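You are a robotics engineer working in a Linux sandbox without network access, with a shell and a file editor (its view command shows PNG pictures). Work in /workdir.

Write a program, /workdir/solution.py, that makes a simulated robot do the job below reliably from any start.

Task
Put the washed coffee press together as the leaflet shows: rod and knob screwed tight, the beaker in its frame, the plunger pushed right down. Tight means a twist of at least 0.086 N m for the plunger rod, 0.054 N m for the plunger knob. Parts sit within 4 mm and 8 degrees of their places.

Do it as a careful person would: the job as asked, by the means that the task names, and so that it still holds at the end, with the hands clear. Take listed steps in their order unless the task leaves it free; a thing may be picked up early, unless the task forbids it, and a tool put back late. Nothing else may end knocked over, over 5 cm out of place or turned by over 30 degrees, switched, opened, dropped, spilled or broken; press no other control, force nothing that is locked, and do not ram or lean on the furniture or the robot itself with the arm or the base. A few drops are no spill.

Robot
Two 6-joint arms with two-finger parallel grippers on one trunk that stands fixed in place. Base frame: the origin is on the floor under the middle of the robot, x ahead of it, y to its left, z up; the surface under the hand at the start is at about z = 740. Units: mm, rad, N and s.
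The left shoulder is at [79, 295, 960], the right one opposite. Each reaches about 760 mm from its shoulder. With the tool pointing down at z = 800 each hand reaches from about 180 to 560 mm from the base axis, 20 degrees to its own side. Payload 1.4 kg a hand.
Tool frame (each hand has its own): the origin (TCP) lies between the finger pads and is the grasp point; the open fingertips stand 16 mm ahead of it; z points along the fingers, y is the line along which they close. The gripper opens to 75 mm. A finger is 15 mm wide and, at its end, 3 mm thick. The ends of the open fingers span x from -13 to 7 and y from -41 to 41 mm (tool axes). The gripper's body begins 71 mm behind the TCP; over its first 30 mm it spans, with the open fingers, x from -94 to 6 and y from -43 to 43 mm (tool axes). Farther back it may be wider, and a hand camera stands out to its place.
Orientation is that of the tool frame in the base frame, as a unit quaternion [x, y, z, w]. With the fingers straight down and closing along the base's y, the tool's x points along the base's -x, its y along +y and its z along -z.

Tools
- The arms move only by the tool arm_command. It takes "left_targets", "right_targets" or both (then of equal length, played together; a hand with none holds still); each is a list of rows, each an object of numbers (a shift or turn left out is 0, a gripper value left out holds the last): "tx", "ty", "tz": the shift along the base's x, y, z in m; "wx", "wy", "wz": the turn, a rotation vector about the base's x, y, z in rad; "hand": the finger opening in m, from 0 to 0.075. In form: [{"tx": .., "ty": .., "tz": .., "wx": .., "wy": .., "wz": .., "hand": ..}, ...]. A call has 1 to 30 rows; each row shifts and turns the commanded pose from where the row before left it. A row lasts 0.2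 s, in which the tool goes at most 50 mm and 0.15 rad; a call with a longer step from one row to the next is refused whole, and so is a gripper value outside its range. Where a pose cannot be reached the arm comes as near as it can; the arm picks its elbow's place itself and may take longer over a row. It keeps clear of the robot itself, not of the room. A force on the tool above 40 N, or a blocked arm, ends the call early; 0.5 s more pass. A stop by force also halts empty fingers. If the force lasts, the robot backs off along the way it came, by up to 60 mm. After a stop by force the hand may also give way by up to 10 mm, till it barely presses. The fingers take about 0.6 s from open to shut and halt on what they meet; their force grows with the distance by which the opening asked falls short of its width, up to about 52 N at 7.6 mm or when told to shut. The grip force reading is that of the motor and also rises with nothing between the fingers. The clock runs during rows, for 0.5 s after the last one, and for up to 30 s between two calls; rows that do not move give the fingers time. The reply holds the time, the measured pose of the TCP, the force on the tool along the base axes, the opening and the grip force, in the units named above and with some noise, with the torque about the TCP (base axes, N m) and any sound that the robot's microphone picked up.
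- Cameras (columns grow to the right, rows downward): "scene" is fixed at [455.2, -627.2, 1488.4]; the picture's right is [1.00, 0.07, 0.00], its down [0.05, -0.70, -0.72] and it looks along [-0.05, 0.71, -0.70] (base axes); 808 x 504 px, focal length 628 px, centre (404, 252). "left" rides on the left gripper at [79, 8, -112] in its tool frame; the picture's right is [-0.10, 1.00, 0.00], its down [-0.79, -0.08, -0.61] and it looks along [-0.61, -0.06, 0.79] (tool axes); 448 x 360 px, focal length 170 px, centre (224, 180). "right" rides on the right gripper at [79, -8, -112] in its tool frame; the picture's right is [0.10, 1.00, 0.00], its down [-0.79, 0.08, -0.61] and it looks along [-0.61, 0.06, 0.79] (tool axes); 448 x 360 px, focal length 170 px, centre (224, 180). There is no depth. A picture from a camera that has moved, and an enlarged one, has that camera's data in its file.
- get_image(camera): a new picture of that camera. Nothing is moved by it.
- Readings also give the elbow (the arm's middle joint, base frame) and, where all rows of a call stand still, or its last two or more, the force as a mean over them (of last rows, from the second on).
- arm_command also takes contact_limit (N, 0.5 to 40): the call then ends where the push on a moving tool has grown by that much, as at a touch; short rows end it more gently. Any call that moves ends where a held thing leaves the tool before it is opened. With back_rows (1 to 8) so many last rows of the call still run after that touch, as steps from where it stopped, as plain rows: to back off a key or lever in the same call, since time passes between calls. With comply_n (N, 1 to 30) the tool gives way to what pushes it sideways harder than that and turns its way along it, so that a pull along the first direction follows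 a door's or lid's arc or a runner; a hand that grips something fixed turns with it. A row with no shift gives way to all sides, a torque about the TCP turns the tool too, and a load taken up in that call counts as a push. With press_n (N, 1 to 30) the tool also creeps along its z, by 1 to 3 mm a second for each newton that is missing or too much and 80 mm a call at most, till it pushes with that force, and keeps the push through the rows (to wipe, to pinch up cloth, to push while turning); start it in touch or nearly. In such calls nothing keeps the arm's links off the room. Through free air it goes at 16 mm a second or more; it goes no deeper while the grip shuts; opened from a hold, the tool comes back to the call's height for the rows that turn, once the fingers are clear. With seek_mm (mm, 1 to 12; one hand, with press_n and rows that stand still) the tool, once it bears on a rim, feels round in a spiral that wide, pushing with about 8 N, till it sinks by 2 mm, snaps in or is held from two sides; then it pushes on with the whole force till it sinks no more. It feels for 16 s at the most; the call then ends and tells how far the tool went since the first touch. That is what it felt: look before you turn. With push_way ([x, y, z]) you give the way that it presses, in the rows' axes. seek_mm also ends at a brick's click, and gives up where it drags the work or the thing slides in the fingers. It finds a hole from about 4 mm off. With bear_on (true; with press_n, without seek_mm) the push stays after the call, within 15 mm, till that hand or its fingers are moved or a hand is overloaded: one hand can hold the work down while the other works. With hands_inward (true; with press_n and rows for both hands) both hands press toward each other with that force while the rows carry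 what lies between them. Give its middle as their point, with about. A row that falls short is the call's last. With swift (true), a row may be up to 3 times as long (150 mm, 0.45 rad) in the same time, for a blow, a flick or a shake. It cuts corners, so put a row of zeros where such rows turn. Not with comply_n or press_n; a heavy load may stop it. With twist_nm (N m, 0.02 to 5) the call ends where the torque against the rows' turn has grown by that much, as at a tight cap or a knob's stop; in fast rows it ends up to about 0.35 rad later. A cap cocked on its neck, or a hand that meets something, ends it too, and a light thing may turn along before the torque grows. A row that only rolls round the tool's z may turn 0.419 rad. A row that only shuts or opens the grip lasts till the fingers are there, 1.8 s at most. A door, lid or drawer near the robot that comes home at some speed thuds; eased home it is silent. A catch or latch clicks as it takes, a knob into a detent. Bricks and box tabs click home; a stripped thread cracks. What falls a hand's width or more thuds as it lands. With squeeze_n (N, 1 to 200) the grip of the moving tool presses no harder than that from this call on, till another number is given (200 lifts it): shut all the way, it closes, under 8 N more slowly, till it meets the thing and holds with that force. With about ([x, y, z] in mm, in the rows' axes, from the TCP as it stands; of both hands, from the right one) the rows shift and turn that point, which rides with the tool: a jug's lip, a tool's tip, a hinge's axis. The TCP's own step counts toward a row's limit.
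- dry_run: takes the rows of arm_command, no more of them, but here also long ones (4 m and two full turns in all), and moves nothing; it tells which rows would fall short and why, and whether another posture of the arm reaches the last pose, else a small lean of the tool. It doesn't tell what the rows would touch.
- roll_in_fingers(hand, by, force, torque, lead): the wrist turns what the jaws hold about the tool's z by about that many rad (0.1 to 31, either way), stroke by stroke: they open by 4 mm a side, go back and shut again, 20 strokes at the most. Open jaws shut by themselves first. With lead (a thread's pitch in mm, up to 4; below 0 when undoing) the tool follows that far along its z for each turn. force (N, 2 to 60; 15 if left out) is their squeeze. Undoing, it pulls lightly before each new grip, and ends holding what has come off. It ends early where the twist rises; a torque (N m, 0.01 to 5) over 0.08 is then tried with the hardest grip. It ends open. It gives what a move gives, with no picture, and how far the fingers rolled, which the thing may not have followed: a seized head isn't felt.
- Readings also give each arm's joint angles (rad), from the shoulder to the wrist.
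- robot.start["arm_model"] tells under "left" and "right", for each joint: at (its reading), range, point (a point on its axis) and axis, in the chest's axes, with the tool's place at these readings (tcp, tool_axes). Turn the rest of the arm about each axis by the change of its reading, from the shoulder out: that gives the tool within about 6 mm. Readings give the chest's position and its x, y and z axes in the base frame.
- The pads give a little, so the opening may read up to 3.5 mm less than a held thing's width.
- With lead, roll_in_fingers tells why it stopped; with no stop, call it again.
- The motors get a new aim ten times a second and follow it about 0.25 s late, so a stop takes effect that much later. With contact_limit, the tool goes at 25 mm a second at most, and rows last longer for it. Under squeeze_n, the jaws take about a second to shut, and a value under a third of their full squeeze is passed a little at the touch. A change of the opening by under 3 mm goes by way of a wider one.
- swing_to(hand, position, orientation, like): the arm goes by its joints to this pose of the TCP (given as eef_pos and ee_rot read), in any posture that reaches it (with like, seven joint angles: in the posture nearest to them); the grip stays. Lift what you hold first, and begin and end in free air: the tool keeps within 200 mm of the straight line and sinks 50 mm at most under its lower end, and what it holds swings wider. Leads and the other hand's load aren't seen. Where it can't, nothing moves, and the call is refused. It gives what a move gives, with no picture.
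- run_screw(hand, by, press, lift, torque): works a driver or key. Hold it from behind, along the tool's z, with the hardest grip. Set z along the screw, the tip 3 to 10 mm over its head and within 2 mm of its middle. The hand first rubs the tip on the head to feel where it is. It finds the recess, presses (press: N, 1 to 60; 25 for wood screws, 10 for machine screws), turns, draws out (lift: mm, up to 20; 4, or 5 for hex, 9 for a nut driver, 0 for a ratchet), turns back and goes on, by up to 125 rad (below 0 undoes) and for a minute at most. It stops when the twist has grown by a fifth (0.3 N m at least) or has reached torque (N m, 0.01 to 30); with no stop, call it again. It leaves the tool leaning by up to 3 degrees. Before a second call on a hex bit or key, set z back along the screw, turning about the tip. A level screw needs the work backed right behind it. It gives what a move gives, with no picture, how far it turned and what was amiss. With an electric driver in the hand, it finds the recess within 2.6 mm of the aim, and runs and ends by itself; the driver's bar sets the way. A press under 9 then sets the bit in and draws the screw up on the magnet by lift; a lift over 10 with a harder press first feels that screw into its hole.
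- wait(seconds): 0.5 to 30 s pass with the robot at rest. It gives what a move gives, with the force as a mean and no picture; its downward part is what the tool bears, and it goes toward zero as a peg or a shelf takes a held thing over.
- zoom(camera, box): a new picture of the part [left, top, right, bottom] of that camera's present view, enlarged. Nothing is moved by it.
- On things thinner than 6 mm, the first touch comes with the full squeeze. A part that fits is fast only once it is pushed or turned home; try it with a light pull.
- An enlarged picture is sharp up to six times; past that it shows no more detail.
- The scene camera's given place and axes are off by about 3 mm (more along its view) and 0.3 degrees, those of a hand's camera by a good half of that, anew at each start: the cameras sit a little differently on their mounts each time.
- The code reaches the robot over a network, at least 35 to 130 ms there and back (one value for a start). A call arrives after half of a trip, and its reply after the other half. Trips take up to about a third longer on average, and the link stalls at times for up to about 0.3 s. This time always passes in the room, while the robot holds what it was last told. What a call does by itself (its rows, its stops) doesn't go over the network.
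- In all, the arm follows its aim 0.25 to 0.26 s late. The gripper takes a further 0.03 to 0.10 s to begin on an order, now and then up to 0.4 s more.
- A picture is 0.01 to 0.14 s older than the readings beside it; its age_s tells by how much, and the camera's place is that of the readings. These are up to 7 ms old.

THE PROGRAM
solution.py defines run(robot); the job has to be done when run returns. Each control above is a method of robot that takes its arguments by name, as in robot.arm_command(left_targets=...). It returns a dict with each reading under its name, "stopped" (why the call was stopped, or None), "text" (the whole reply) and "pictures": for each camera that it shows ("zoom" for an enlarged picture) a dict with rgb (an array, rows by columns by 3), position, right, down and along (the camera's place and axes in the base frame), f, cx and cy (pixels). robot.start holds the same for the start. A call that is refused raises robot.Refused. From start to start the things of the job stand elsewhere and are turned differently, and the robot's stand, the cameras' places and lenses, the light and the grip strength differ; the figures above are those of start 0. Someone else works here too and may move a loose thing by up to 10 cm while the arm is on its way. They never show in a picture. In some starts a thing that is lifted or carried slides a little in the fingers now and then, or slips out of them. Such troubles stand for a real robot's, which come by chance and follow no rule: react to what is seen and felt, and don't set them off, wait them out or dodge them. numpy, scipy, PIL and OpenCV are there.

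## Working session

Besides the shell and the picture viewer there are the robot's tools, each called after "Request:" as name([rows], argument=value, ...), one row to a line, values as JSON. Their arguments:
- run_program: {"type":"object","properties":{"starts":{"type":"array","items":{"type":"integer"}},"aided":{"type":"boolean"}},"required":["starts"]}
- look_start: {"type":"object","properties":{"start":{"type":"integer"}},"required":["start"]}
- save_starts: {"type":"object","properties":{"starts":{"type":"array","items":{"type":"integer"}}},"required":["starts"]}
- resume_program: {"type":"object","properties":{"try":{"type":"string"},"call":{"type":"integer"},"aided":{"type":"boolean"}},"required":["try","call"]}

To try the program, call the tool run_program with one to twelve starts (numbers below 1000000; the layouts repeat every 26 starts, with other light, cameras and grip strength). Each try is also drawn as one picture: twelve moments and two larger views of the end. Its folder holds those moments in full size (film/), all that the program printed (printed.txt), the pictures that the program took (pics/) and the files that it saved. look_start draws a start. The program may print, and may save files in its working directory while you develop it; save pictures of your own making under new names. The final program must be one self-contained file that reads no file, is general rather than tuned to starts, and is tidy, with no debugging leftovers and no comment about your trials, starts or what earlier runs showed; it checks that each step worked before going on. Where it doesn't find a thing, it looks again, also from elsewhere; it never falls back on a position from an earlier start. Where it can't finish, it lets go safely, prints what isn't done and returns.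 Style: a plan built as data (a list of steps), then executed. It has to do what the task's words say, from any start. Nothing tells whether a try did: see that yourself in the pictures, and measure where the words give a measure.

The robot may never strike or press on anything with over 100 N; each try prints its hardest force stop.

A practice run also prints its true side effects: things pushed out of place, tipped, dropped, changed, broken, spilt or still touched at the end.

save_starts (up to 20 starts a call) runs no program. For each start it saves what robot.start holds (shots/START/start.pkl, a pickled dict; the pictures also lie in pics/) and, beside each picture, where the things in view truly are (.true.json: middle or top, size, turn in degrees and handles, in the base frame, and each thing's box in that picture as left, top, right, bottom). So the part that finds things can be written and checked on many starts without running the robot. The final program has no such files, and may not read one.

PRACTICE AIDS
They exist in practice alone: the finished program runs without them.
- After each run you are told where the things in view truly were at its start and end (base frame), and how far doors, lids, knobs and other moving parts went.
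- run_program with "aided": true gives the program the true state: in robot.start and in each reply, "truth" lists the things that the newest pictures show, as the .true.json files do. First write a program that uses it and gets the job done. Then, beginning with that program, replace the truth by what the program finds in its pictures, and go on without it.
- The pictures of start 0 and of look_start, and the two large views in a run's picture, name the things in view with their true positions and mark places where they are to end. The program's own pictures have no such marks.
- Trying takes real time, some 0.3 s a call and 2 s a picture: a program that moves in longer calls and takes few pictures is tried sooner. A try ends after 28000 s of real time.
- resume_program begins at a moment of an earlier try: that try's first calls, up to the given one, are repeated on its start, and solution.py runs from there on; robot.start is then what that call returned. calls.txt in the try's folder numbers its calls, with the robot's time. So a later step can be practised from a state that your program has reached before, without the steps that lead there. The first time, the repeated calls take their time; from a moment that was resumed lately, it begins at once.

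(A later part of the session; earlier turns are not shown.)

View /workdir/tmp/a.png

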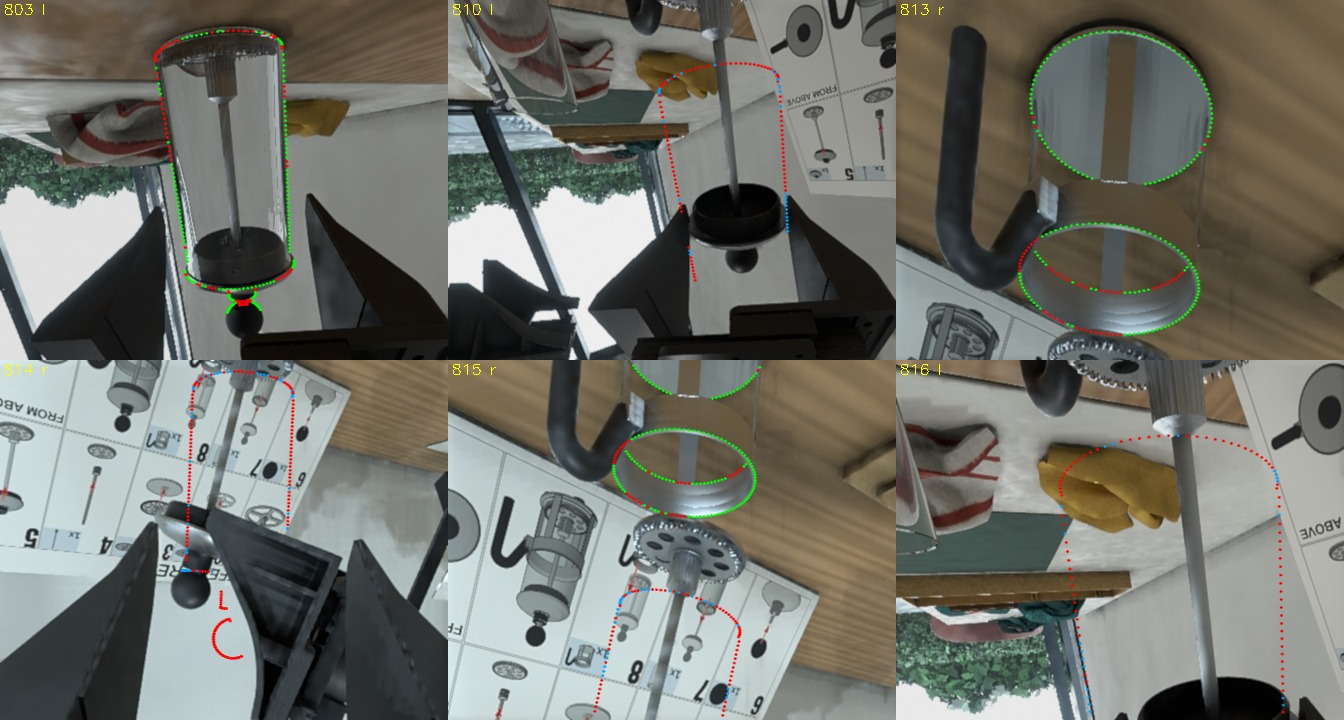

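```bash
cd /workdir; cat dev/harness.py; ls runs/042_start109 | grep -v -E '^(r|v)[0-9]' ; ls runs/042_start109/film; cat runs/042_start109/printed.txt | tail
```

```text
"""Development wrapper: logs, overlays, checkpoints."""
import sys,pickle,os,traceback,time
import numpy as np,cv2
import press as P
np.set_printoptions(precision=1,suppress=True,linewidth=200)
class Rec:
    def __init__(s,robot): s.r=robot; s.n=0; s.start=robot.start; s.Refused=robot.Refused; s.last=None; s.truth={}; s.clock=0
    def __getattr__(s,name):
        if name.startswith('__'): raise AttributeError(name)
        def f(**k):
            s.n+=1; r=getattr(s.r,name)(**k); s.last=r; s.clock=r.get('clock',s.clock)
            if r.get('truth'): s.truth.update({t['name']:t for t in r['truth']})
            if r.get('stopped'): log('STOP',r['stopped'])
            for l in r['text'].split('\n'):
                if any(w in l for w in('sound','heard','short','thud','click','crack','slid')): log('  TEXT',l[:200])
            return r
        return f
rec=None; views=[]
def log(*a): print(f'[{rec.n if rec else 0}]',*a,file=open('log.txt','a'))
def wrap(cls,name,after=None,before=None):
    f=getattr(cls,name)
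    def g(s,*a,**k):
        if before: before(s,*a,**k)
        r=f(s,*a,**k)
        if after: after(r,s,*a,**k)
        return r
    setattr(cls,name,g)
fits=[]
wrap(P.View,'fit',lambda r,s,*a:fits.append((s,r)))
def draw(view,fit,col):
    if fit is None: return
    for u,w in zip(view.project(fit.points),fit.weights): cv2.circle(view.over,tuple(np.round(u*4).astype(int).tolist()),3,col if w>.4 else (255,0,0),-1,cv2.LINE_AA,2)
def flush():
    while views:
        v=views.pop(); cv2.imwrite(f'v{v.n:04d}.jpg',v.over[...,::-1],[1,92])
def snapped(v,s,arm,box):
    flush(); v.n=rec.n; v.over=v.rgb.copy(); cv2.putText(v.over,f'{rec.n} {arm.side[0]}',(3,14),0,.5,(255,255,0)); views.append(v); cv2.imwrite(f'r{v.n:04d}.png',v.rgb[...,::-1])
    if DUMP:
        robot=s.robot; s.robot=None
        attach(s,None)
        pickle.dump((s,arm.side,dict(rgb=v.rgb,f=v.focal,cx=v.centre[0]+.5,cy=v.centre[1]+.5)),open(f's{v.n:04d}.pkl','wb')); attach(s,robot)
wrap(P.Scene,'snap',snapped); DUMP=True
sur=[0]
wrap(P.Belief,'surprise',lambda r,*a:sur.__setitem__(0,r))
pre={}
def tracked(ok,s,arm,view,t,*a):
    f=max([f for v,f in fits if f],key=lambda f:f.quality,default=None); draw(view,f,(0,255,0) if ok else (0,160,255))
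    if not ok or VERBOSE: log(f'   {arm.side[0]} {t.name[:6]}',('ok' if ok else 'NO'),f'q{f.quality:.2f} n{len(f.points)} s{sur[0]:.1f}' if f else '-',f'sd{pre["sd"]:.1f}',t.foot-pre['p'] if ok else '')
def pretrack(s,arm,view,t,*a): fits.clear(); sur[0]=-1; pre.update(p=t.foot,sd=s.doubt(arm,t)[1])
wrap(P.Scene,'track',tracked,pretrack); VERBOSE=True
def spotted(r,s,arm,view,things,roam=0):
    if things: log('   spot',arm.side[0],[(t.name[:6],*t.foot[:2].round().astype(int).tolist(),round(float(t.merit),1)) for t in r])
wrap(P.Scene,'spot',spotted)
def attach(job,robot):
    job.robot=robot
    for a in job.arms: a.robot=robot
    job.mishaps=(P.Trouble,robot.Refused,np.linalg.LinAlgError) if robot else None
def save(job,i):
    robot=job.robot; attach(job,None); pickle.dump((job,i,rec.n),open(f'step{i}.pkl','wb')); attach(job,robot)
def run(robot,resume=None,stop=99,extra=None):
    global rec
    rec=Rec(robot); first=0
    if resume: job,first,rec.n=pickle.load(open(resume,'rb')); attach(job,rec)
    else: job=P.Job(rec)
    if isinstance(first,str): first=99
    try:
        for i,(_,step,*args) in list(enumerate(P.PLAN))[first:stop]:
            save(job,i); log('STEP',i,_,'t',rec.clock,time.strftime('%H:%M:%S')); why=job.attempt(step,args)
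            if why: log('GIVE UP',why); print(f'[{rec.n}] step {i}',why); job.give_up(); flush(); return
        save(job,min(stop,len(P.PLAN))); log('END',rec.clock,time.strftime('%H:%M:%S'))
        if extra: extra(job)
    except Exception as e: log('FAIL',traceback.format_exc()); print(f'[{rec.n}]',repr(e))
    flush()
calls.txt
film
film.png
log.txt
pics
printed.txt
s0004.pkl
s0005.pkl
s0009.pkl
s0010.pkl
s0014.pkl
s0015.pkl
s0019.pkl
s0020.pkl
s0024.pkl
s0025.pkl
s0029.pkl
s0030.pkl
s0034.pkl
s0035.pkl
s0039.pkl
s0040.pkl
s0044.pkl
s0045.pkl
s0050.pkl
s0052.pkl
s0061.pkl
s0066.pkl
s0071.pkl
s0073.pkl
s0079.pkl
s0082.pkl
s0083.pkl
s0084.pkl
s0086.pkl
s0087.pkl
s0094.pkl
s0095.pkl
s0100.pkl
s0101.pkl
s0103.pkl
s0104.pkl
s0108.pkl
s0109.pkl
s0114.pkl
s0116.pkl
s0123.pkl
s0126.pkl
s0127.pkl
s0128.pkl
s0130.pkl
s0131.pkl
s0135.pkl
s0136.pkl
s0139.pkl
s0140.pkl
s0153.pkl
s0154.pkl
s0157.pkl
s0158.pkl
s0162.pkl
s0165.pkl
s0166.pkl
s0167.pkl
s0169.pkl
s0170.pkl
s0177.pkl
s0178.pkl
s0180.pkl
s0181.pkl
s0183.pkl
s0184.pkl
s0188.pkl
s0189.pkl
s0194.pkl
s0196.pkl
s0206.pkl
s0209.pkl
s0210.pkl
s0211.pkl
s0213.pkl
s0214.pkl
s0221.pkl
s0222.pkl
s0227.pkl
s0228.pkl
s0230.pkl
s0231.pkl
s0238.pkl
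s0246.pkl
s0249.pkl
s0255.pkl
s0261.pkl
s0267.pkl
s0273.pkl
s0279.pkl
s0285.pkl
s0291.pkl
s0298.pkl
s0304.pkl
s0310.pkl
s0316.pkl
s0322.pkl
s0332.pkl
s0333.pkl
s0338.pkl
s0340.pkl
s0353.pkl
s0356.pkl
s0357.pkl
s0358.pkl
s0360.pkl
s0361.pkl
s0368.pkl
s0369.pkl
s0376.pkl
s0377.pkl
s0384.pkl
s0385.pkl
s0395.pkl
s0396.pkl
s0399.pkl
s0400.pkl
s0403.pkl
s0404.pkl
s0407.pkl
s0408.pkl
s0411.pkl
s0412.pkl
s0415.pkl
s0416.pkl
s0419.pkl
s0420.pkl
s0423.pkl
s0424.pkl
s0428.pkl
s0431.pkl
s0432.pkl
s0433.pkl
s0435.pkl
s0436.pkl
s0440.pkl
s0441.pkl
s0445.pkl
s0446.pkl
s0448.pkl
s0449.pkl
s0454.pkl
s0459.pkl
s0461.pkl
s0471.pkl
s0474.pkl
s0475.pkl
s0476.pkl
s0478.pkl
s0479.pkl
s0483.pkl
s0484.pkl
s0494.pkl
s0495.pkl
s0498.pkl
s0499.pkl
s0502.pkl
s0503.pkl
s0506.pkl
s0507.pkl
s0510.pkl
s0511.pkl
s0514.pkl
s0515.pkl
s0518.pkl
s0519.pkl
s0522.pkl
s0523.pkl
s0524.pkl
s0525.pkl
s0529.pkl
s0532.pkl
s0533.pkl
s0534.pkl
s0536.pkl
s0537.pkl
s0544.pkl
s0545.pkl
s0552.pkl
s0553.pkl
s0560.pkl
s0561.pkl
s0563.pkl
s0564.pkl
s0571.pkl
s0579.pkl
s0582.pkl
s0588.pkl
s0594.pkl
s0600.pkl
s0606.pkl
s0612.pkl
s0618.pkl
s0624.pkl
s0630.pkl
s0636.pkl
s0642.pkl
s0648.pkl
s0654.pkl
s0660.pkl
s0666.pkl
s0672.pkl
s0678.pkl
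s0684.pkl
s0691.pkl
s0695.pkl
s0697.pkl
s0705.pkl
s0708.pkl
s0709.pkl
s0710.pkl
s0712.pkl
s0713.pkl
s0715.pkl
s0716.pkl
s0718.pkl
s0719.pkl
s0721.pkl
s0722.pkl
s0727.pkl
s0728.pkl
s0733.pkl
s0735.pkl
s0745.pkl
s0747.pkl
s0754.pkl
s0757.pkl
s0758.pkl
s0759.pkl
s0760.pkl
s0762.pkl
s0763.pkl
s0770.pkl
s0771.pkl
s0775.pkl
s0776.pkl
s0786.pkl
s0787.pkl
s0792.pkl
s0797.pkl
s0801.pkl
s0803.pkl
s0810.pkl
s0813.pkl
s0814.pkl
s0815.pkl
s0816.pkl
s0824.pkl
s0825.pkl
s0829.pkl
s0830.pkl
s0834.pkl
s0835.pkl
s0839.pkl
s0840.pkl
s0844.pkl
s0845.pkl
s0849.pkl
s0850.pkl
s0854.pkl
s0855.pkl
s0859.pkl
s0860.pkl
s0864.pkl
s0865.pkl
s0869.pkl
s0870.pkl
s0874.pkl
s0875.pkl
s0879.pkl
s0880.pkl
s0884.pkl
s0885.pkl
s0889.pkl
s0890.pkl
s0894.pkl
s0895.pkl
s0899.pkl
s0900.pkl
s0901.pkl
s0905.pkl
s0909.pkl
s0917.pkl
s0918.pkl
s0922.pkl
s0923.pkl
s0927.pkl
s0928.pkl
s0932.pkl
s0933.pkl
s0937.pkl
s0938.pkl
s0942.pkl
s0943.pkl
s0947.pkl
s0948.pkl
s0952.pkl
s0953.pkl
s0957.pkl
s0958.pkl
s0962.pkl
s0963.pkl
s0967.pkl
s0968.pkl
s0972.pkl
s0973.pkl
s0977.pkl
s0978.pkl
s0982.pkl
s0983.pkl
s0987.pkl
s0988.pkl
s0992.pkl
s0993.pkl
s0994.pkl
s0998.pkl
s1002.pkl
s1010.pkl
s1011.pkl
s1015.pkl
s1016.pkl
s1020.pkl
s1021.pkl
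s1025.pkl
s1026.pkl
s1030.pkl
s1031.pkl
s1035.pkl
s1036.pkl
s1040.pkl
s1041.pkl
s1045.pkl
s1046.pkl
s1050.pkl
s1051.pkl
s1055.pkl
s1056.pkl
s1060.pkl
s1061.pkl
s1065.pkl
s1066.pkl
s1070.pkl
s1071.pkl
s1075.pkl
s1076.pkl
s1080.pkl
s1081.pkl
s1085.pkl
s1086.pkl
s1087.pkl
s1091.pkl
s1095.pkl
s1103.pkl
s1104.pkl
s1108.pkl
s1109.pkl
s1113.pkl
s1114.pkl
s1118.pkl
s1119.pkl
s1123.pkl
s1124.pkl
s1128.pkl
s1129.pkl
s1133.pkl
s1134.pkl
s1138.pkl
s1139.pkl
s1143.pkl
s1144.pkl
s1148.pkl
s1149.pkl
s1153.pkl
s1154.pkl
s1158.pkl
s1159.pkl
s1163.pkl
s1164.pkl
s1168.pkl
s1169.pkl
s1173.pkl
s1174.pkl
s1178.pkl
s1179.pkl
s1180.pkl
s1184.pkl
s1188.pkl
s1196.pkl
s1197.pkl
s1201.pkl
s1202.pkl
s1206.pkl
s1207.pkl
s1211.pkl
s1212.pkl
s1216.pkl
s1217.pkl
s1221.pkl
s1222.pkl
s1226.pkl
s1227.pkl
s1231.pkl
s1232.pkl
s1236.pkl
s1237.pkl
s1241.pkl
s1242.pkl
s1246.pkl
s1247.pkl
s1251.pkl
s1252.pkl
s1256.pkl
s1257.pkl
s1261.pkl
s1262.pkl
s1266.pkl
s1267.pkl
s1271.pkl
s1272.pkl
solution.py
step0.pkl
step1.pkl
step10.pkl
step2.pkl
step3.pkl
step4.pkl
step5.pkl
step6.pkl
step7.pkl
step8.pkl
step9.pkl
00_0s.png
01_63s.png
02_117s.png
03_232s.png
04_367s.png
05_577s.png
06_833s.png
07_1031s.png
08_1270s.png
09_1651s.png
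10_2037s.png
11_2415s.png
[1272] step 10 the beaker is not seen to be down on the frame
```

```bash
cd /workdir; cat src/e_arm.py
```

```text
# ---------------------------------------------------------------- moving an arm

OPEN = 75.0
# For each joint: N m a rad of lead, rad of friction a N m of load, and the deviation of its play.
STIFFNESS = np.array([80, 80, 80, 10, 10, 10])
GEAR_FRICTION = np.array([0, 1.9, 1.9, 0, 0, 0]) / 1000
PLAY = np.array([2.5, 2, 2, 2.5, 2.5, 4]) / 1000
# Balls that cover an arm: (link, x, y, z, radius) in a link's frame, (x, y, z, radius) in the tool's.
LINK_BALLS = ((1, 0, 0, 100, 45), (1, 0, 0, 180, 45), (1, 0, 0, 264, 55), (2, -60, 0, 60, 45), (2, -60, 0, 130, 36),
              (2, -60, 0, 190, 36), (2, -60, 0, 245, 38), (3, -65, 0, 73, 44), (4, 0, 0, 0, 38))
HAND_BALLS = ((-44, 0, -125, 35), (-15, 24, -86, 27), (-15, -24, -86, 27), (-72, 24, -86, 27), (-72, -24, -86, 27),
              (30, 0, -135, 14), (58, 0, -132, 14), (84, 0, -124, 25))
FINGER_BALLS = ((0, 2, 11, 6), (-4, 4, 0, 10), (-10, 7, -17, 15), (-13, 11, -38, 18), (-38, 11, -36, 18),
                (-14, 13, -56, 18), (-45, 13, -56, 18), (-74, 13, -56, 18))


class Arm:
    """One arm: where its tool truly is, and how to move it in spite of soft, sticking joints."""

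    def __init__(self, robot, side, belief):
        self.robot, self.side, self.belief = robot, side, belief
        self.outward = 1 if side == "left" else -1
        self.base = np.array(robot.start["chest position"]) + [60, 300 * self.outward, 0.2]
        self.offset = belief.add(np.full(6, 0.03))
        self.gain = belief.add(np.full(6, 0.015))
        self.sag = belief.add([1e-5, 0.002, 0.002, 0.008, 0.008, 1e-5], [0, 0.001, 0.001, 0.008, 0.008, 0])
        self.play = belief.add(PLAY)
        self.mount = belief.add(spread(1.8, 1.8, 0.003))
        # How far an aim must lead each joint, forth and back, to keep it moving and to break it loose.
        self.drag = np.array([[8, 7.5, 4.5, 17, 19, 16], [-7, -11.5, -11.5, -20, -18, -16]]) / 1000
        self.kick = np.array([[14, 27, 22, 21, 20, 20], [14, 32, 28, 21, 20, 20]]) / 1000
        self.held, self.angles = None, None
        self.take(robot.start)
        self.aim = self.angles
        picture = robot.start["pictures"][side]
        self.lens = inv(Posture(self.base, self.angles).tool) @ camera_pose(picture)
        self.focal, self.size = picture["f"], np.array(picture["rgb"].shape[1::-1])
        self.tone = wood_tone(picture["rgb"])

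    def take(self, reply):
        """Takes the readings of a reply; the tool's position refines the rounded joint angles."""
        angles = np.delete(reply[self.side + "_joint angles"], 2) - [0, 0, 0, 0, np.pi / 2, 0]
        angles = angles * np.where([1, 0, 0, 0, 1, 1], -self.outward, 1)
        posture = Posture(self.base, angles)
        jacobian = posture.jacobian(posture.tool[:3, 3])[:3]
        miss = reply[self.side + "_eef_pos"] - posture.tool[:3, 3]
        self.note(angles + np.linalg.solve(jacobian.T @ jacobian + 300 ** 2 * np.eye(6), jacobian.T @ miss))
        self.opening, self.twist = reply[self.side + "_opening"], reply[self.side + "_moment"][2]
        self.support = reply[self.side + "_wrist_force"][2]

    def note(self, angles):
        if self.angles is not None:
            travel = abs(angles - self.angles).max()
            self.belief.fade(self.play, np.exp(-travel / 0.1 - 0.05 * min(1, travel / 0.005)), PLAY)
        self.angles, self.torque = angles, Posture(self.base, angles).weight()

    # ---- the true pose

    def terms(self, angles, torque):
        """The errors of the joint readings: each is a block of the belief times a factor."""
        return (self.offset, 1), (self.play, 1), (self.gain, angles - [0, .4, 1.6, .8, 0, 0]), (self.sag, torque)

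    def error(self, angles, torque):
        return sum(self.belief.mean[index] * factor for index, factor in self.terms(angles, torque))

    @property
    def true_angles(self):
        return self.angles + self.error(self.angles, self.torque)

    @property
    def posture(self):
        return Posture(self.base, self.true_angles)

    @property
    def tool(self):
        return self.posture.tool

    @property
    def eye(self):
        return self.tool @ moved(self.lens, self.belief.mean[self.mount])

    @property
    def home(self):
        """True joint angles at which the arm is out of the way, and holds its load upright."""
        tilt = np.clip(np.arccos(-self.held.local[2, 2]) if self.held else 0, 0.35, 1.3)
        return solve(self.base, pointing([230 + 175 * np.sin(tilt), 300 * self.outward, 1030], 0, tilt))

    def jacobian(self, point, of_camera=False):
        """How a point on the hand, or one fixed to its camera, moves with the belief."""
        result, posture = np.zeros((6, len(self.belief.mean))), self.posture
        for index, factor in self.terms(self.angles, self.torque):
            result[:, index] = posture.jacobian(point) * factor
        if of_camera:
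            axes = posture.tool[:3, :3]
            result[:, self.mount] = np.block([[axes, np.cross(axes.T, point - self.eye[:3, 3]).T], [0 * axes, axes]])
        return result

    def reading_for(self, true_angles):
        angles = true_angles - self.error(self.angles, self.torque)
        for _ in range(2):
            angles = true_angles - self.error(angles, Posture(self.base, angles).weight())
        return angles

    def solve(self, tool, margin=0.0):
        """True joint angles for a tool pose, or None where the joints cannot give it."""
        angles = solve(self.base, tool)
        if angles is None:
            return None
        reading = angles - self.belief.mean[self.offset]
        return angles if np.all((reading > LOWEST + margin) & (reading < HIGHEST - margin)) else None

    def balls(self, true_angles, opening):
        """Balls (x, y, z, radius) that cover the links and the hand, and others that cover the fingers."""
        posture = Posture(self.base, true_angles)
        links = [(*apply(posture.frames[link], centre), radius) for link, *centre, radius in LINK_BALLS]
        hand, fingers = np.array(HAND_BALLS, float), np.array(FINGER_BALLS) + [0, opening / 2, 0, 0]
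        fingers = np.vstack([fingers, fingers * [1, -1, 1, 1]])
        for balls in (hand, fingers):
            balls[:, :3] = apply(posture.tool, balls[:, :3])
        return np.vstack([links, hand]), fingers, posture.tool

    # ---- commands

    def command(self, rows, **options):
        reply = self.robot.arm_command(**{self.side + "_targets": rows}, **options)
        self.take(reply)
        if reply["stopped"]:
            self.aim = self.angles
            raise Trouble(f"the {self.side} arm {reply['stopped']}")
        if "out of reach" in reply["text"]:
            self.anchor()
            raise Trouble(f"the {self.side} arm fell short")

    def send(self, aims, swift=False):
        """Leads the motors through joint aims, a row or more for each."""
        rows, last = [], Posture(self.base, self.aim).tool
        for aim in aims:
            whole = difference(Posture(self.base, aim).tool, last)
            count = int(max(norm(whole[:3]) / 45, norm(whole[3:]) / 0.14) / (3 if swift else 1)) + 1
            for between in np.linspace(self.aim, aim, count + 1)[1:]:
                pose = Posture(self.base, between).tool
                step = difference(pose, last) / [1000, 1000, 1000, 1, 1, 1]
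                rows.append(dict(zip(("tx", "ty", "tz", "wx", "wy", "wz"), step.tolist())))
                last = pose
            self.aim = aim
        for first in range(0, len(rows), 30):
            self.command(rows[first:first + 30], swift=swift)

    def grip(self, opening, force=200):
        """Sets the fingers and waits for them."""
        self.command([{"hand": opening / 1000}] + [{"tx": 0.0}] * (0 if opening else 2), squeeze_n=force)

    def bearing(self, angles, push=0.0):
        """How far the aims must lie from the joints to bear the load and to push down with a force."""
        posture = Posture(self.base, angles)
        weight = 9.81 * sum(shape.mass for shape, _ in self.held.stack) if self.held else 0
        return posture.jacobian(posture.tool[:3, 3])[2] * (weight - push) / 1000 / STIFFNESS

    def rest(self, push=0.0):
        """Aims that leave the joints where they are."""
        return self.angles + self.drag.mean(0) + self.bearing(self.angles, push)

    def leads(self, path, push=0.0):
        """Aims for a path of true joint angles; each leads its joint by its friction, which grows with its load."""
        aims, last, lead = [], self.angles, self.drag.mean(0)
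        for angles, force in zip(map(self.reading_for, path), np.broadcast_to(push, len(path))):
            step, last = angles - last, angles
            forth, back = self.drag + np.outer([1, -1], GEAR_FRICTION * abs(Posture(self.base, angles).weight()))
            lead = np.where(step > 2e-4, forth, np.where(step < -2e-4, back, lead))
            aims.append(angles + lead + self.bearing(angles, force))
        return aims

    def follow(self, path, push=0.0, touch=False, swift=False):
        """Goes through true joint angles and comes to rest at the last.

        Unless it is meant to touch, it learns from what it fell short, or finds that something is in the way.
        """
        aims, end, run = self.leads(path, push), self.reading_for(path[-1]), np.zeros(6)
        for step in np.diff([self.true_angles, *path], axis=0):
            run = np.where(run * step < 0, 0, run) + step
        self.send(aims + [aims[-1]] * 2 + [end + self.drag.mean(0) + self.bearing(end, np.max(push))], swift)
        if touch:
            return
        if norm(difference(Posture(self.base, path[-1]).tool, self.tool)[:3]) > 18:
            self.anchor()
            raise Trouble(f"something is in the way of the {self.side} arm")
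        miss = np.clip(end - self.angles, -0.02, 0.02) * (abs(run) > 0.015)
        self.drag += miss * (0.15 + 0.3 * np.array([run > 0, run < 0]))

    def line(self, start, goal, pace=12.0):
        """True joint angles along the straight line between two tool poses, or None out of reach."""
        step = difference(goal, start)
        count = int(max(norm(step[:3]) / pace, norm(step[3:]) / 0.1)) + 2
        path = [self.solve(moved(start, step * share), -0.06) for share in np.linspace(0, 1, count + 1)[1:]]
        return None if any(angles is None for angles in path) else path

    def swing(self, tool, centre):
        """How far to the left of the way from the shoulder to centre a tool pose heads."""
        return (heading(tool) - np.arctan2(*(centre - self.base)[1::-1]) + np.pi) % (2 * np.pi) - np.pi

    def swung(self, tool, centre, swing):
        """A tool pose turned to a swing, about the upright through centre."""
        return spun(tool, centre, Z * (swing - self.swing(tool, centre)))

    def arc(self, tool, centre, *swings, pace=0.22):
        """True joint angles that take a tool pose from the present swing through others, as far as they reach."""
        ends = [self.swing(self.tool, centre), *swings]
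        path = [self.solve(self.swung(tool, centre, swing), -0.06) for first, last in zip(ends, ends[1:])
                for swing in np.linspace(first, last, int(abs(last - first) / pace) + 3)[1:]]
        return [angles for angles in path if angles is not None] or [self.true_angles]

    def glide(self, goal, pace=12.0, **options):
        path = self.line(self.tool, goal, pace)
        if path is None:
            raise Trouble(f"the {self.side} arm cannot reach its goal")
        self.follow(path, **options)

    def anchor(self):
        """Gives the aims anew as a pose, since rows only ever shift them."""
        self.aim = self.rest()
        pose = Posture(self.base, self.aim).tool
        with suppress(self.robot.Refused):
            self.take(self.robot.swing_to(hand=self.side, position=pose[:3, 3].tolist(),
                                          orientation=Rotation.from_matrix(pose[:3, :3]).as_quat().tolist()))

    def nudge(self, step):
        """Turns joints by a few mrad with one short pulse, and learns how hard they stick."""
        before, way = self.angles, np.sign(step) * (abs(step) > 3e-4)
        index = (way < 0).astype(int), np.arange(6)
        size = np.minimum(abs(step), 0.012)
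        self.send([self.rest() + way * (self.kick[index] + size / 0.35), self.rest()])
        short = size - (self.angles - before) * way
        self.kick[index] += abs(way) * np.clip(1.5 * short, -0.005, 0.004)

    def trim(self, point, goal, free, tolerance):
        """Brings a point of the hand onto the line through goal along free, chiefly with the wrist."""
        local, across = apply(inv(self.tool), point), np.eye(3) - np.outer(free, free) / (free @ free)
        for _ in range(6):
            point = apply(self.tool, local)
            miss = across @ (goal - point)
            if norm(miss) < tolerance:
                return
            ease = np.array([0, 0, .08, 1, 1, 0])
            jacobian = across @ self.posture.jacobian(point)[:3] * ease
            self.nudge(ease * np.linalg.solve(jacobian.T @ jacobian + np.eye(6), jacobian.T @ miss))

    def reach(self, goal, tolerance=1.5):
        """Glides to a tool pose and works off what the joints fell short."""
        for again in range(4):
            self.glide(goal)
            miss = goal[:3, 3] - self.tool[:3, 3]
            if abs(miss @ goal[:3, 2]) < tolerance and norm(miss) < 5:
                break
            if again and norm(miss) > 9:
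                raise Trouble(f"the {self.side} arm falls short of its goal")
        self.trim(self.tool[:3, 3], goal[:3, 3], goal[:3, 2], tolerance / 2)

    def descend(self, point, depth):
        """Takes a point of the hand down by the shoulder alone; the other joints stick, which keeps the way true."""
        shoulder = np.eye(6)[1] / -self.posture.jacobian(point)[2, 1]
        self.follow([self.true_angles + shoulder * down for down in np.linspace(0, depth, 9)[1:]], touch=True)

    def wiggle(self, centre, push):
        """Twists the tool to and fro about the upright through centre while it pushes down."""
        now = self.swing(self.tool, centre)
        self.follow(self.arc(self.tool, centre, now + 0.3, now - 0.3, now, pace=0.11), push, touch=True)
```

```bash
cd /workdir; ls runs | wc -l; for d in runs/03[0-9]* runs/04*; do [ -f $d/log.txt ] && { a=$(grep -E 'TROUBLE|refit.*True|thud|left the|leaves' $d/log.txt | grep -v injected | cut -c1-110 | head -6 | tr '\n' ';'); [ -n "$a" ] && echo "$(basename $d): $a"; }; done
```

```text
97
030_start4: [43] STOP stopped in row 19 (left hand): the held thing left the tool; the commanded pose is now the measured ;[43]   TEXT heard: thud;[43] RECOVER Trouble('the left arm stopped in row 19 (left hand): the held thing left the tool; the commanded ;
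031_start7: [63] STOP stopped in row 4 (left hand): the held thing left the tool; the commanded pose is now the measured o;press.Trouble: the left arm stopped in row 4 (left hand): the held thing left the tool; the commanded pose is ;
032_start0: [60] TROUBLE could not find the beaker ['_run_module_as_main', '_run_code', '<module>', 'survey', 'seek'];[124] TROUBLE could not find the beaker ['_run_module_as_main', '_run_code', '<module>', 'survey', 'seek'];[188] TROUBLE could not find the beaker ['_run_module_as_main', '_run_code', '<module>', 'survey', 'seek'];[252] TROUBLE could not find the beaker ['_run_module_as_main', '_run_code', '<module>', 'survey', 'seek'];[316] TROUBLE could not find the beaker ['_run_module_as_main', '_run_code', '<module>', 'survey', 'seek'];[380] TROUBLE could not find the beaker ['_run_module_as_main', '_run_code', '<module>', 'survey', 'seek'];
032_start10: [198] TROUBLE the rod has come off the thread ['_run_module_as_main', '_run_code', '<module>', 'start_thread'];[241] TROUBLE lost sight of the cross plate ['<module>', 'start_thread', 'insert', 'align', 'watch'];[283] TROUBLE lost sight of the cross plate ['<module>', 'start_thread', 'insert', 'align', 'watch'];[325] TROUBLE lost sight of the cross plate ['<module>', 'start_thread', 'insert', 'align', 'watch'];[367] TROUBLE lost sight of the cross plate ['<module>', 'start_thread', 'insert', 'align', 'watch'];[409] TROUBLE lost sight of the cross plate ['<module>', 'start_thread', 'insert', 'align', 'watch'];
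032_start2: [167] TROUBLE the rod has come off the thread ['_run_module_as_main', '_run_code', '<module>', 'start_thread'];[210] TROUBLE lost sight of the cross plate ['<module>', 'start_thread', 'insert', 'align', 'watch'];[252] TROUBLE lost sight of the cross plate ['<module>', 'start_thread', 'insert', 'align', 'watch'];[294] TROUBLE lost sight of the cross plate ['<module>', 'start_thread', 'insert', 'align', 'watch'];[336] TROUBLE lost sight of the cross plate ['<module>', 'start_thread', 'insert', 'align', 'watch'];[378] TROUBLE lost sight of the cross plate ['<module>', 'start_thread', 'insert', 'align', 'watch'];
032_start3: [393] TROUBLE could not line the knob up ['_run_module_as_main', '_run_code', '<module>', 'start_thread', 'ins;[616] TROUBLE the plunger does not go onto the beaker ['_run_module_as_main', '_run_code', '<module>', 'sink_p;[620] TROUBLE the right arm cannot reach its goal ['_run_module_as_main', '_run_code', '<module>', 'recover', ;[674] TROUBLE the plunger is not seen to be down on the beaker ['_run_module_as_main', '_run_code', '<module>';[746] TROUBLE the plunger is not seen to be down on the beaker ['_run_module_as_main', '_run_code', '<module>';[871] TROUBLE lost sight of the beaker ['_run_code', '<module>', 'stack', 'insert', 'entered', 'watch'];
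032_start5: [403] TROUBLE lost sight of the cross plate ['<module>', 'start_thread', 'insert', 'align', 'watch'];[471] TROUBLE lost sight of the cross plate ['<module>', 'start_thread', 'insert', 'align', 'watch'];[562] TROUBLE lost sight of the cross plate ['<module>', 'start_thread', 'insert', 'align', 'watch'];[633] TROUBLE lost sight of the cross plate ['<module>', 'start_thread', 'insert', 'align', 'watch'];[675] TROUBLE lost sight of the cross plate ['<module>', 'start_thread', 'insert', 'align', 'watch'];[732] TROUBLE lost sight of the cross plate ['<module>', 'start_thread', 'insert', 'align', 'watch'];
032_start6: [496] TROUBLE the plunger is not seen to be down on the beaker ['_run_module_as_main', '_run_code', '<module>';[547] TROUBLE lost sight of the beaker ['<module>', 'stack', 'insert', 'align', 'watch'];[589] TROUBLE lost sight of the beaker ['<module>', 'stack', 'insert', 'align', 'watch'];[631] TROUBLE lost sight of the beaker ['<module>', 'stack', 'insert', 'align', 'watch'];[673] TROUBLE lost sight of the beaker ['<module>', 'stack', 'insert', 'align', 'watch'];[715] TROUBLE lost sight of the beaker ['<module>', 'stack', 'insert', 'align', 'watch'];
032_start8: [583] TROUBLE lost sight of the beaker ['<module>', 'stack', 'insert', 'align', 'watch'];[611] TROUBLE lost sight of the beaker ['<module>', 'stack', 'insert', 'align', 'watch'];[638] TROUBLE lost sight of the beaker ['<module>', 'stack', 'insert', 'align', 'watch'];[665] TROUBLE lost sight of the beaker ['<module>', 'stack', 'insert', 'align', 'watch'];[693] TROUBLE lost sight of the beaker ['<module>', 'stack', 'insert', 'align', 'watch'];[721] TROUBLE lost sight of the beaker ['<module>', 'stack', 'insert', 'align', 'watch'];
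033_start0: [264] TROUBLE the rod is not seen on its thread ['_run_module_as_main', '_run_code', '<module>', 'tighten'];[303] TROUBLE the rod is not seen on its thread ['_run_module_as_main', '_run_code', '<module>', 'tighten'];
033_start12: [499] TROUBLE lost sight of the plunger ['_run_code', '<module>', 'sink_plunger', 'insert', 'entered', 'watch';
033_start2: [327] TROUBLE something is in the way of the left arm ['_run_code', '<module>', 'start_thread', 'present', 'po;[335] TROUBLE something is in the way of the left arm ['_run_code', '<module>', 'recover', 'seek', 'travel', ';[339] TROUBLE something is in the way of the left arm ['_run_module_as_main', '_run_code', '<module>', 'start_;[347] TROUBLE something is in the way of the left arm ['_run_code', '<module>', 'recover', 'seek', 'travel', ';[351] TROUBLE something is in the way of the left arm ['_run_module_as_main', '_run_code', '<module>', 'start_;[359] TROUBLE something is in the way of the left arm ['_run_code', '<module>', 'recover', 'seek', 'travel', ';
033_start5: [504] TROUBLE something is in the way of the left arm ['stack', 'insert', 'present', 'pick', 'close_on', 'glid;
033_start6: [493] TROUBLE something is in the way of the left arm ['stack', 'insert', 'present', 'pick', 'close_on', 'glid;[548] TROUBLE could not line the beaker up ['_run_code', '<module>', 'stack', 'insert', 'dip', 'align'];
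034_start27: [226] TROUBLE the rod is not seen on its thread ['_run_module_as_main', '_run_code', '<module>', 'tighten'];[317] TROUBLE the rod is not seen on its thread ['_run_module_as_main', '_run_code', '<module>', 'tighten'];[408] TROUBLE the rod is not seen on its thread ['_run_module_as_main', '_run_code', '<module>', 'tighten'];[499] TROUBLE the rod is not seen on its thread ['_run_module_as_main', '_run_code', '<module>', 'tighten'];[590] TROUBLE the rod is not seen on its thread ['_run_module_as_main', '_run_code', '<module>', 'tighten'];[681] TROUBLE the rod is not seen on its thread ['_run_module_as_main', '_run_code', '<module>', 'tighten'];
034_start30: [567] TROUBLE could not line the beaker up ['_run_code', '<module>', 'stack', 'insert', 'dip', 'align'];[599] TROUBLE lost sight of the frame ['stack', 'insert', 'dip', 'align', 'watch'];[623] TROUBLE lost sight of the beaker ['stack', 'insert', 'dip', 'align', 'watch'];[647] TROUBLE lost sight of the beaker ['stack', 'insert', 'dip', 'align', 'watch'];[671] TROUBLE lost sight of the beaker ['stack', 'insert', 'dip', 'align', 'watch'];[695] TROUBLE lost sight of the beaker ['stack', 'insert', 'dip', 'align', 'watch'];
034_start32: [522] TROUBLE the beaker is not where it was ['<module>', 'stack', 'insert', 'present', 'pick', 'relocate'];[613] TROUBLE lost sight of the frame ['stack', 'insert', 'dip', 'align', 'watch'];
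035_start61: [114] STOP stopped in row 10 (left hand): the held thing left the tool; the commanded pose is now the measured;[114] TROUBLE the left arm stopped in row 10 (left hand): the held thing left the tool; the commanded pose is ;
035_start82: [153] TROUBLE the rod has not caught the thread ['_run_module_as_main', '_run_code', '<module>', 'start_thread;[314]    refit lid True [-0.5  0.   8.6];[351] TROUBLE the left arm fell short ['start_thread', 'present', 'carry', 'travel', 'follow', 'send', 'comman;[355] TROUBLE the left arm fell short ['<module>', 'recover', 'glide', 'follow', 'send', 'command'];[410] TROUBLE the left arm fell short ['_run_module_as_main', '_run_code', '<module>', 'start_thread', 'stroke;[412] TROUBLE the left arm fell short ['<module>', 'recover', 'glide', 'follow', 'send', 'command'];
040_start86: [303]    refit lid True [ 0.4 -0.7  3.6];[348]    refit knob True [ 2.  -1.9 -1.6];
040_start90: [471] TROUBLE the plunger is not seen to be down on the beaker ['_run_module_as_main', '_run_code', '<module>';
041_start105: [165] TROUBLE the rod has not caught the thread ['_run_module_as_main', '_run_code', '<module>', 'start_thread;[308] TROUBLE the lid is not where it was ['<module>', 'stack', 'insert', 'present', 'pick', 'relocate'];
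041_start109: [593] TROUBLE the left arm fell short ['stack', 'set_down', 'carry', 'travel', 'follow', 'send', 'command'];[595] TROUBLE something is in the way of the left arm ['stack', 'insert', 'present', 'carry', 'travel', 'follo;[602] TROUBLE something is in the way of the left arm ['_run_module_as_main', '_run_code', '<module>', 'recove;[604] TROUBLE something is in the way of the left arm ['_run_code', '<module>', 'stack', 'set_down', 'carry', ;[605] TROUBLE something is in the way of the left arm ['stack', 'insert', 'present', 'carry', 'travel', 'follo;[612] TROUBLE something is in the way of the left arm ['_run_module_as_main', '_run_code', '<module>', 'recove;
041_start111: [562] TROUBLE the left arm fell short ['stack', 'set_down', 'carry', 'travel', 'follow', 'send', 'command'];[564] TROUBLE something is in the way of the left arm ['stack', 'insert', 'present', 'carry', 'travel', 'follo;[571] TROUBLE something is in the way of the left arm ['_run_module_as_main', '_run_code', '<module>', 'recove;[573] TROUBLE something is in the way of the left arm ['_run_code', '<module>', 'stack', 'set_down', 'carry', ;[574] TROUBLE something is in the way of the left arm ['stack', 'insert', 'present', 'carry', 'travel', 'follo;[581] TROUBLE the left arm fell short ['<module>', 'recover', 'seek', 'retire', 'follow', 'send', 'command'];
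041_start115: [198] TROUBLE the rod has not caught the thread ['_run_module_as_main', '_run_code', '<module>', 'start_thread;
042_start109: [432]    refit lid True [-0.1  0.1 -5.1];[816] TROUBLE the beaker is out of the hand ['<lambda>', 'dip', 'align', 'watch', 'check_hold'];[819]   TEXT heard: thud;[909] TROUBLE the beaker is not seen to be down on the frame ['_run_module_as_main', '_run_code', '<module>', ;[1002] TROUBLE the beaker is not seen to be down on the frame ['_run_module_as_main', '_run_code', '<module>',;[1095] TROUBLE the beaker is not seen to be down on the frame ['_run_module_as_main', '_run_code', '<module>',;
042_start113: [713]    refit beaker True [  0.1  -0.2 -17.8];
042_start115: [702]    refit beaker True [-0.8  1.  -5. ];
```

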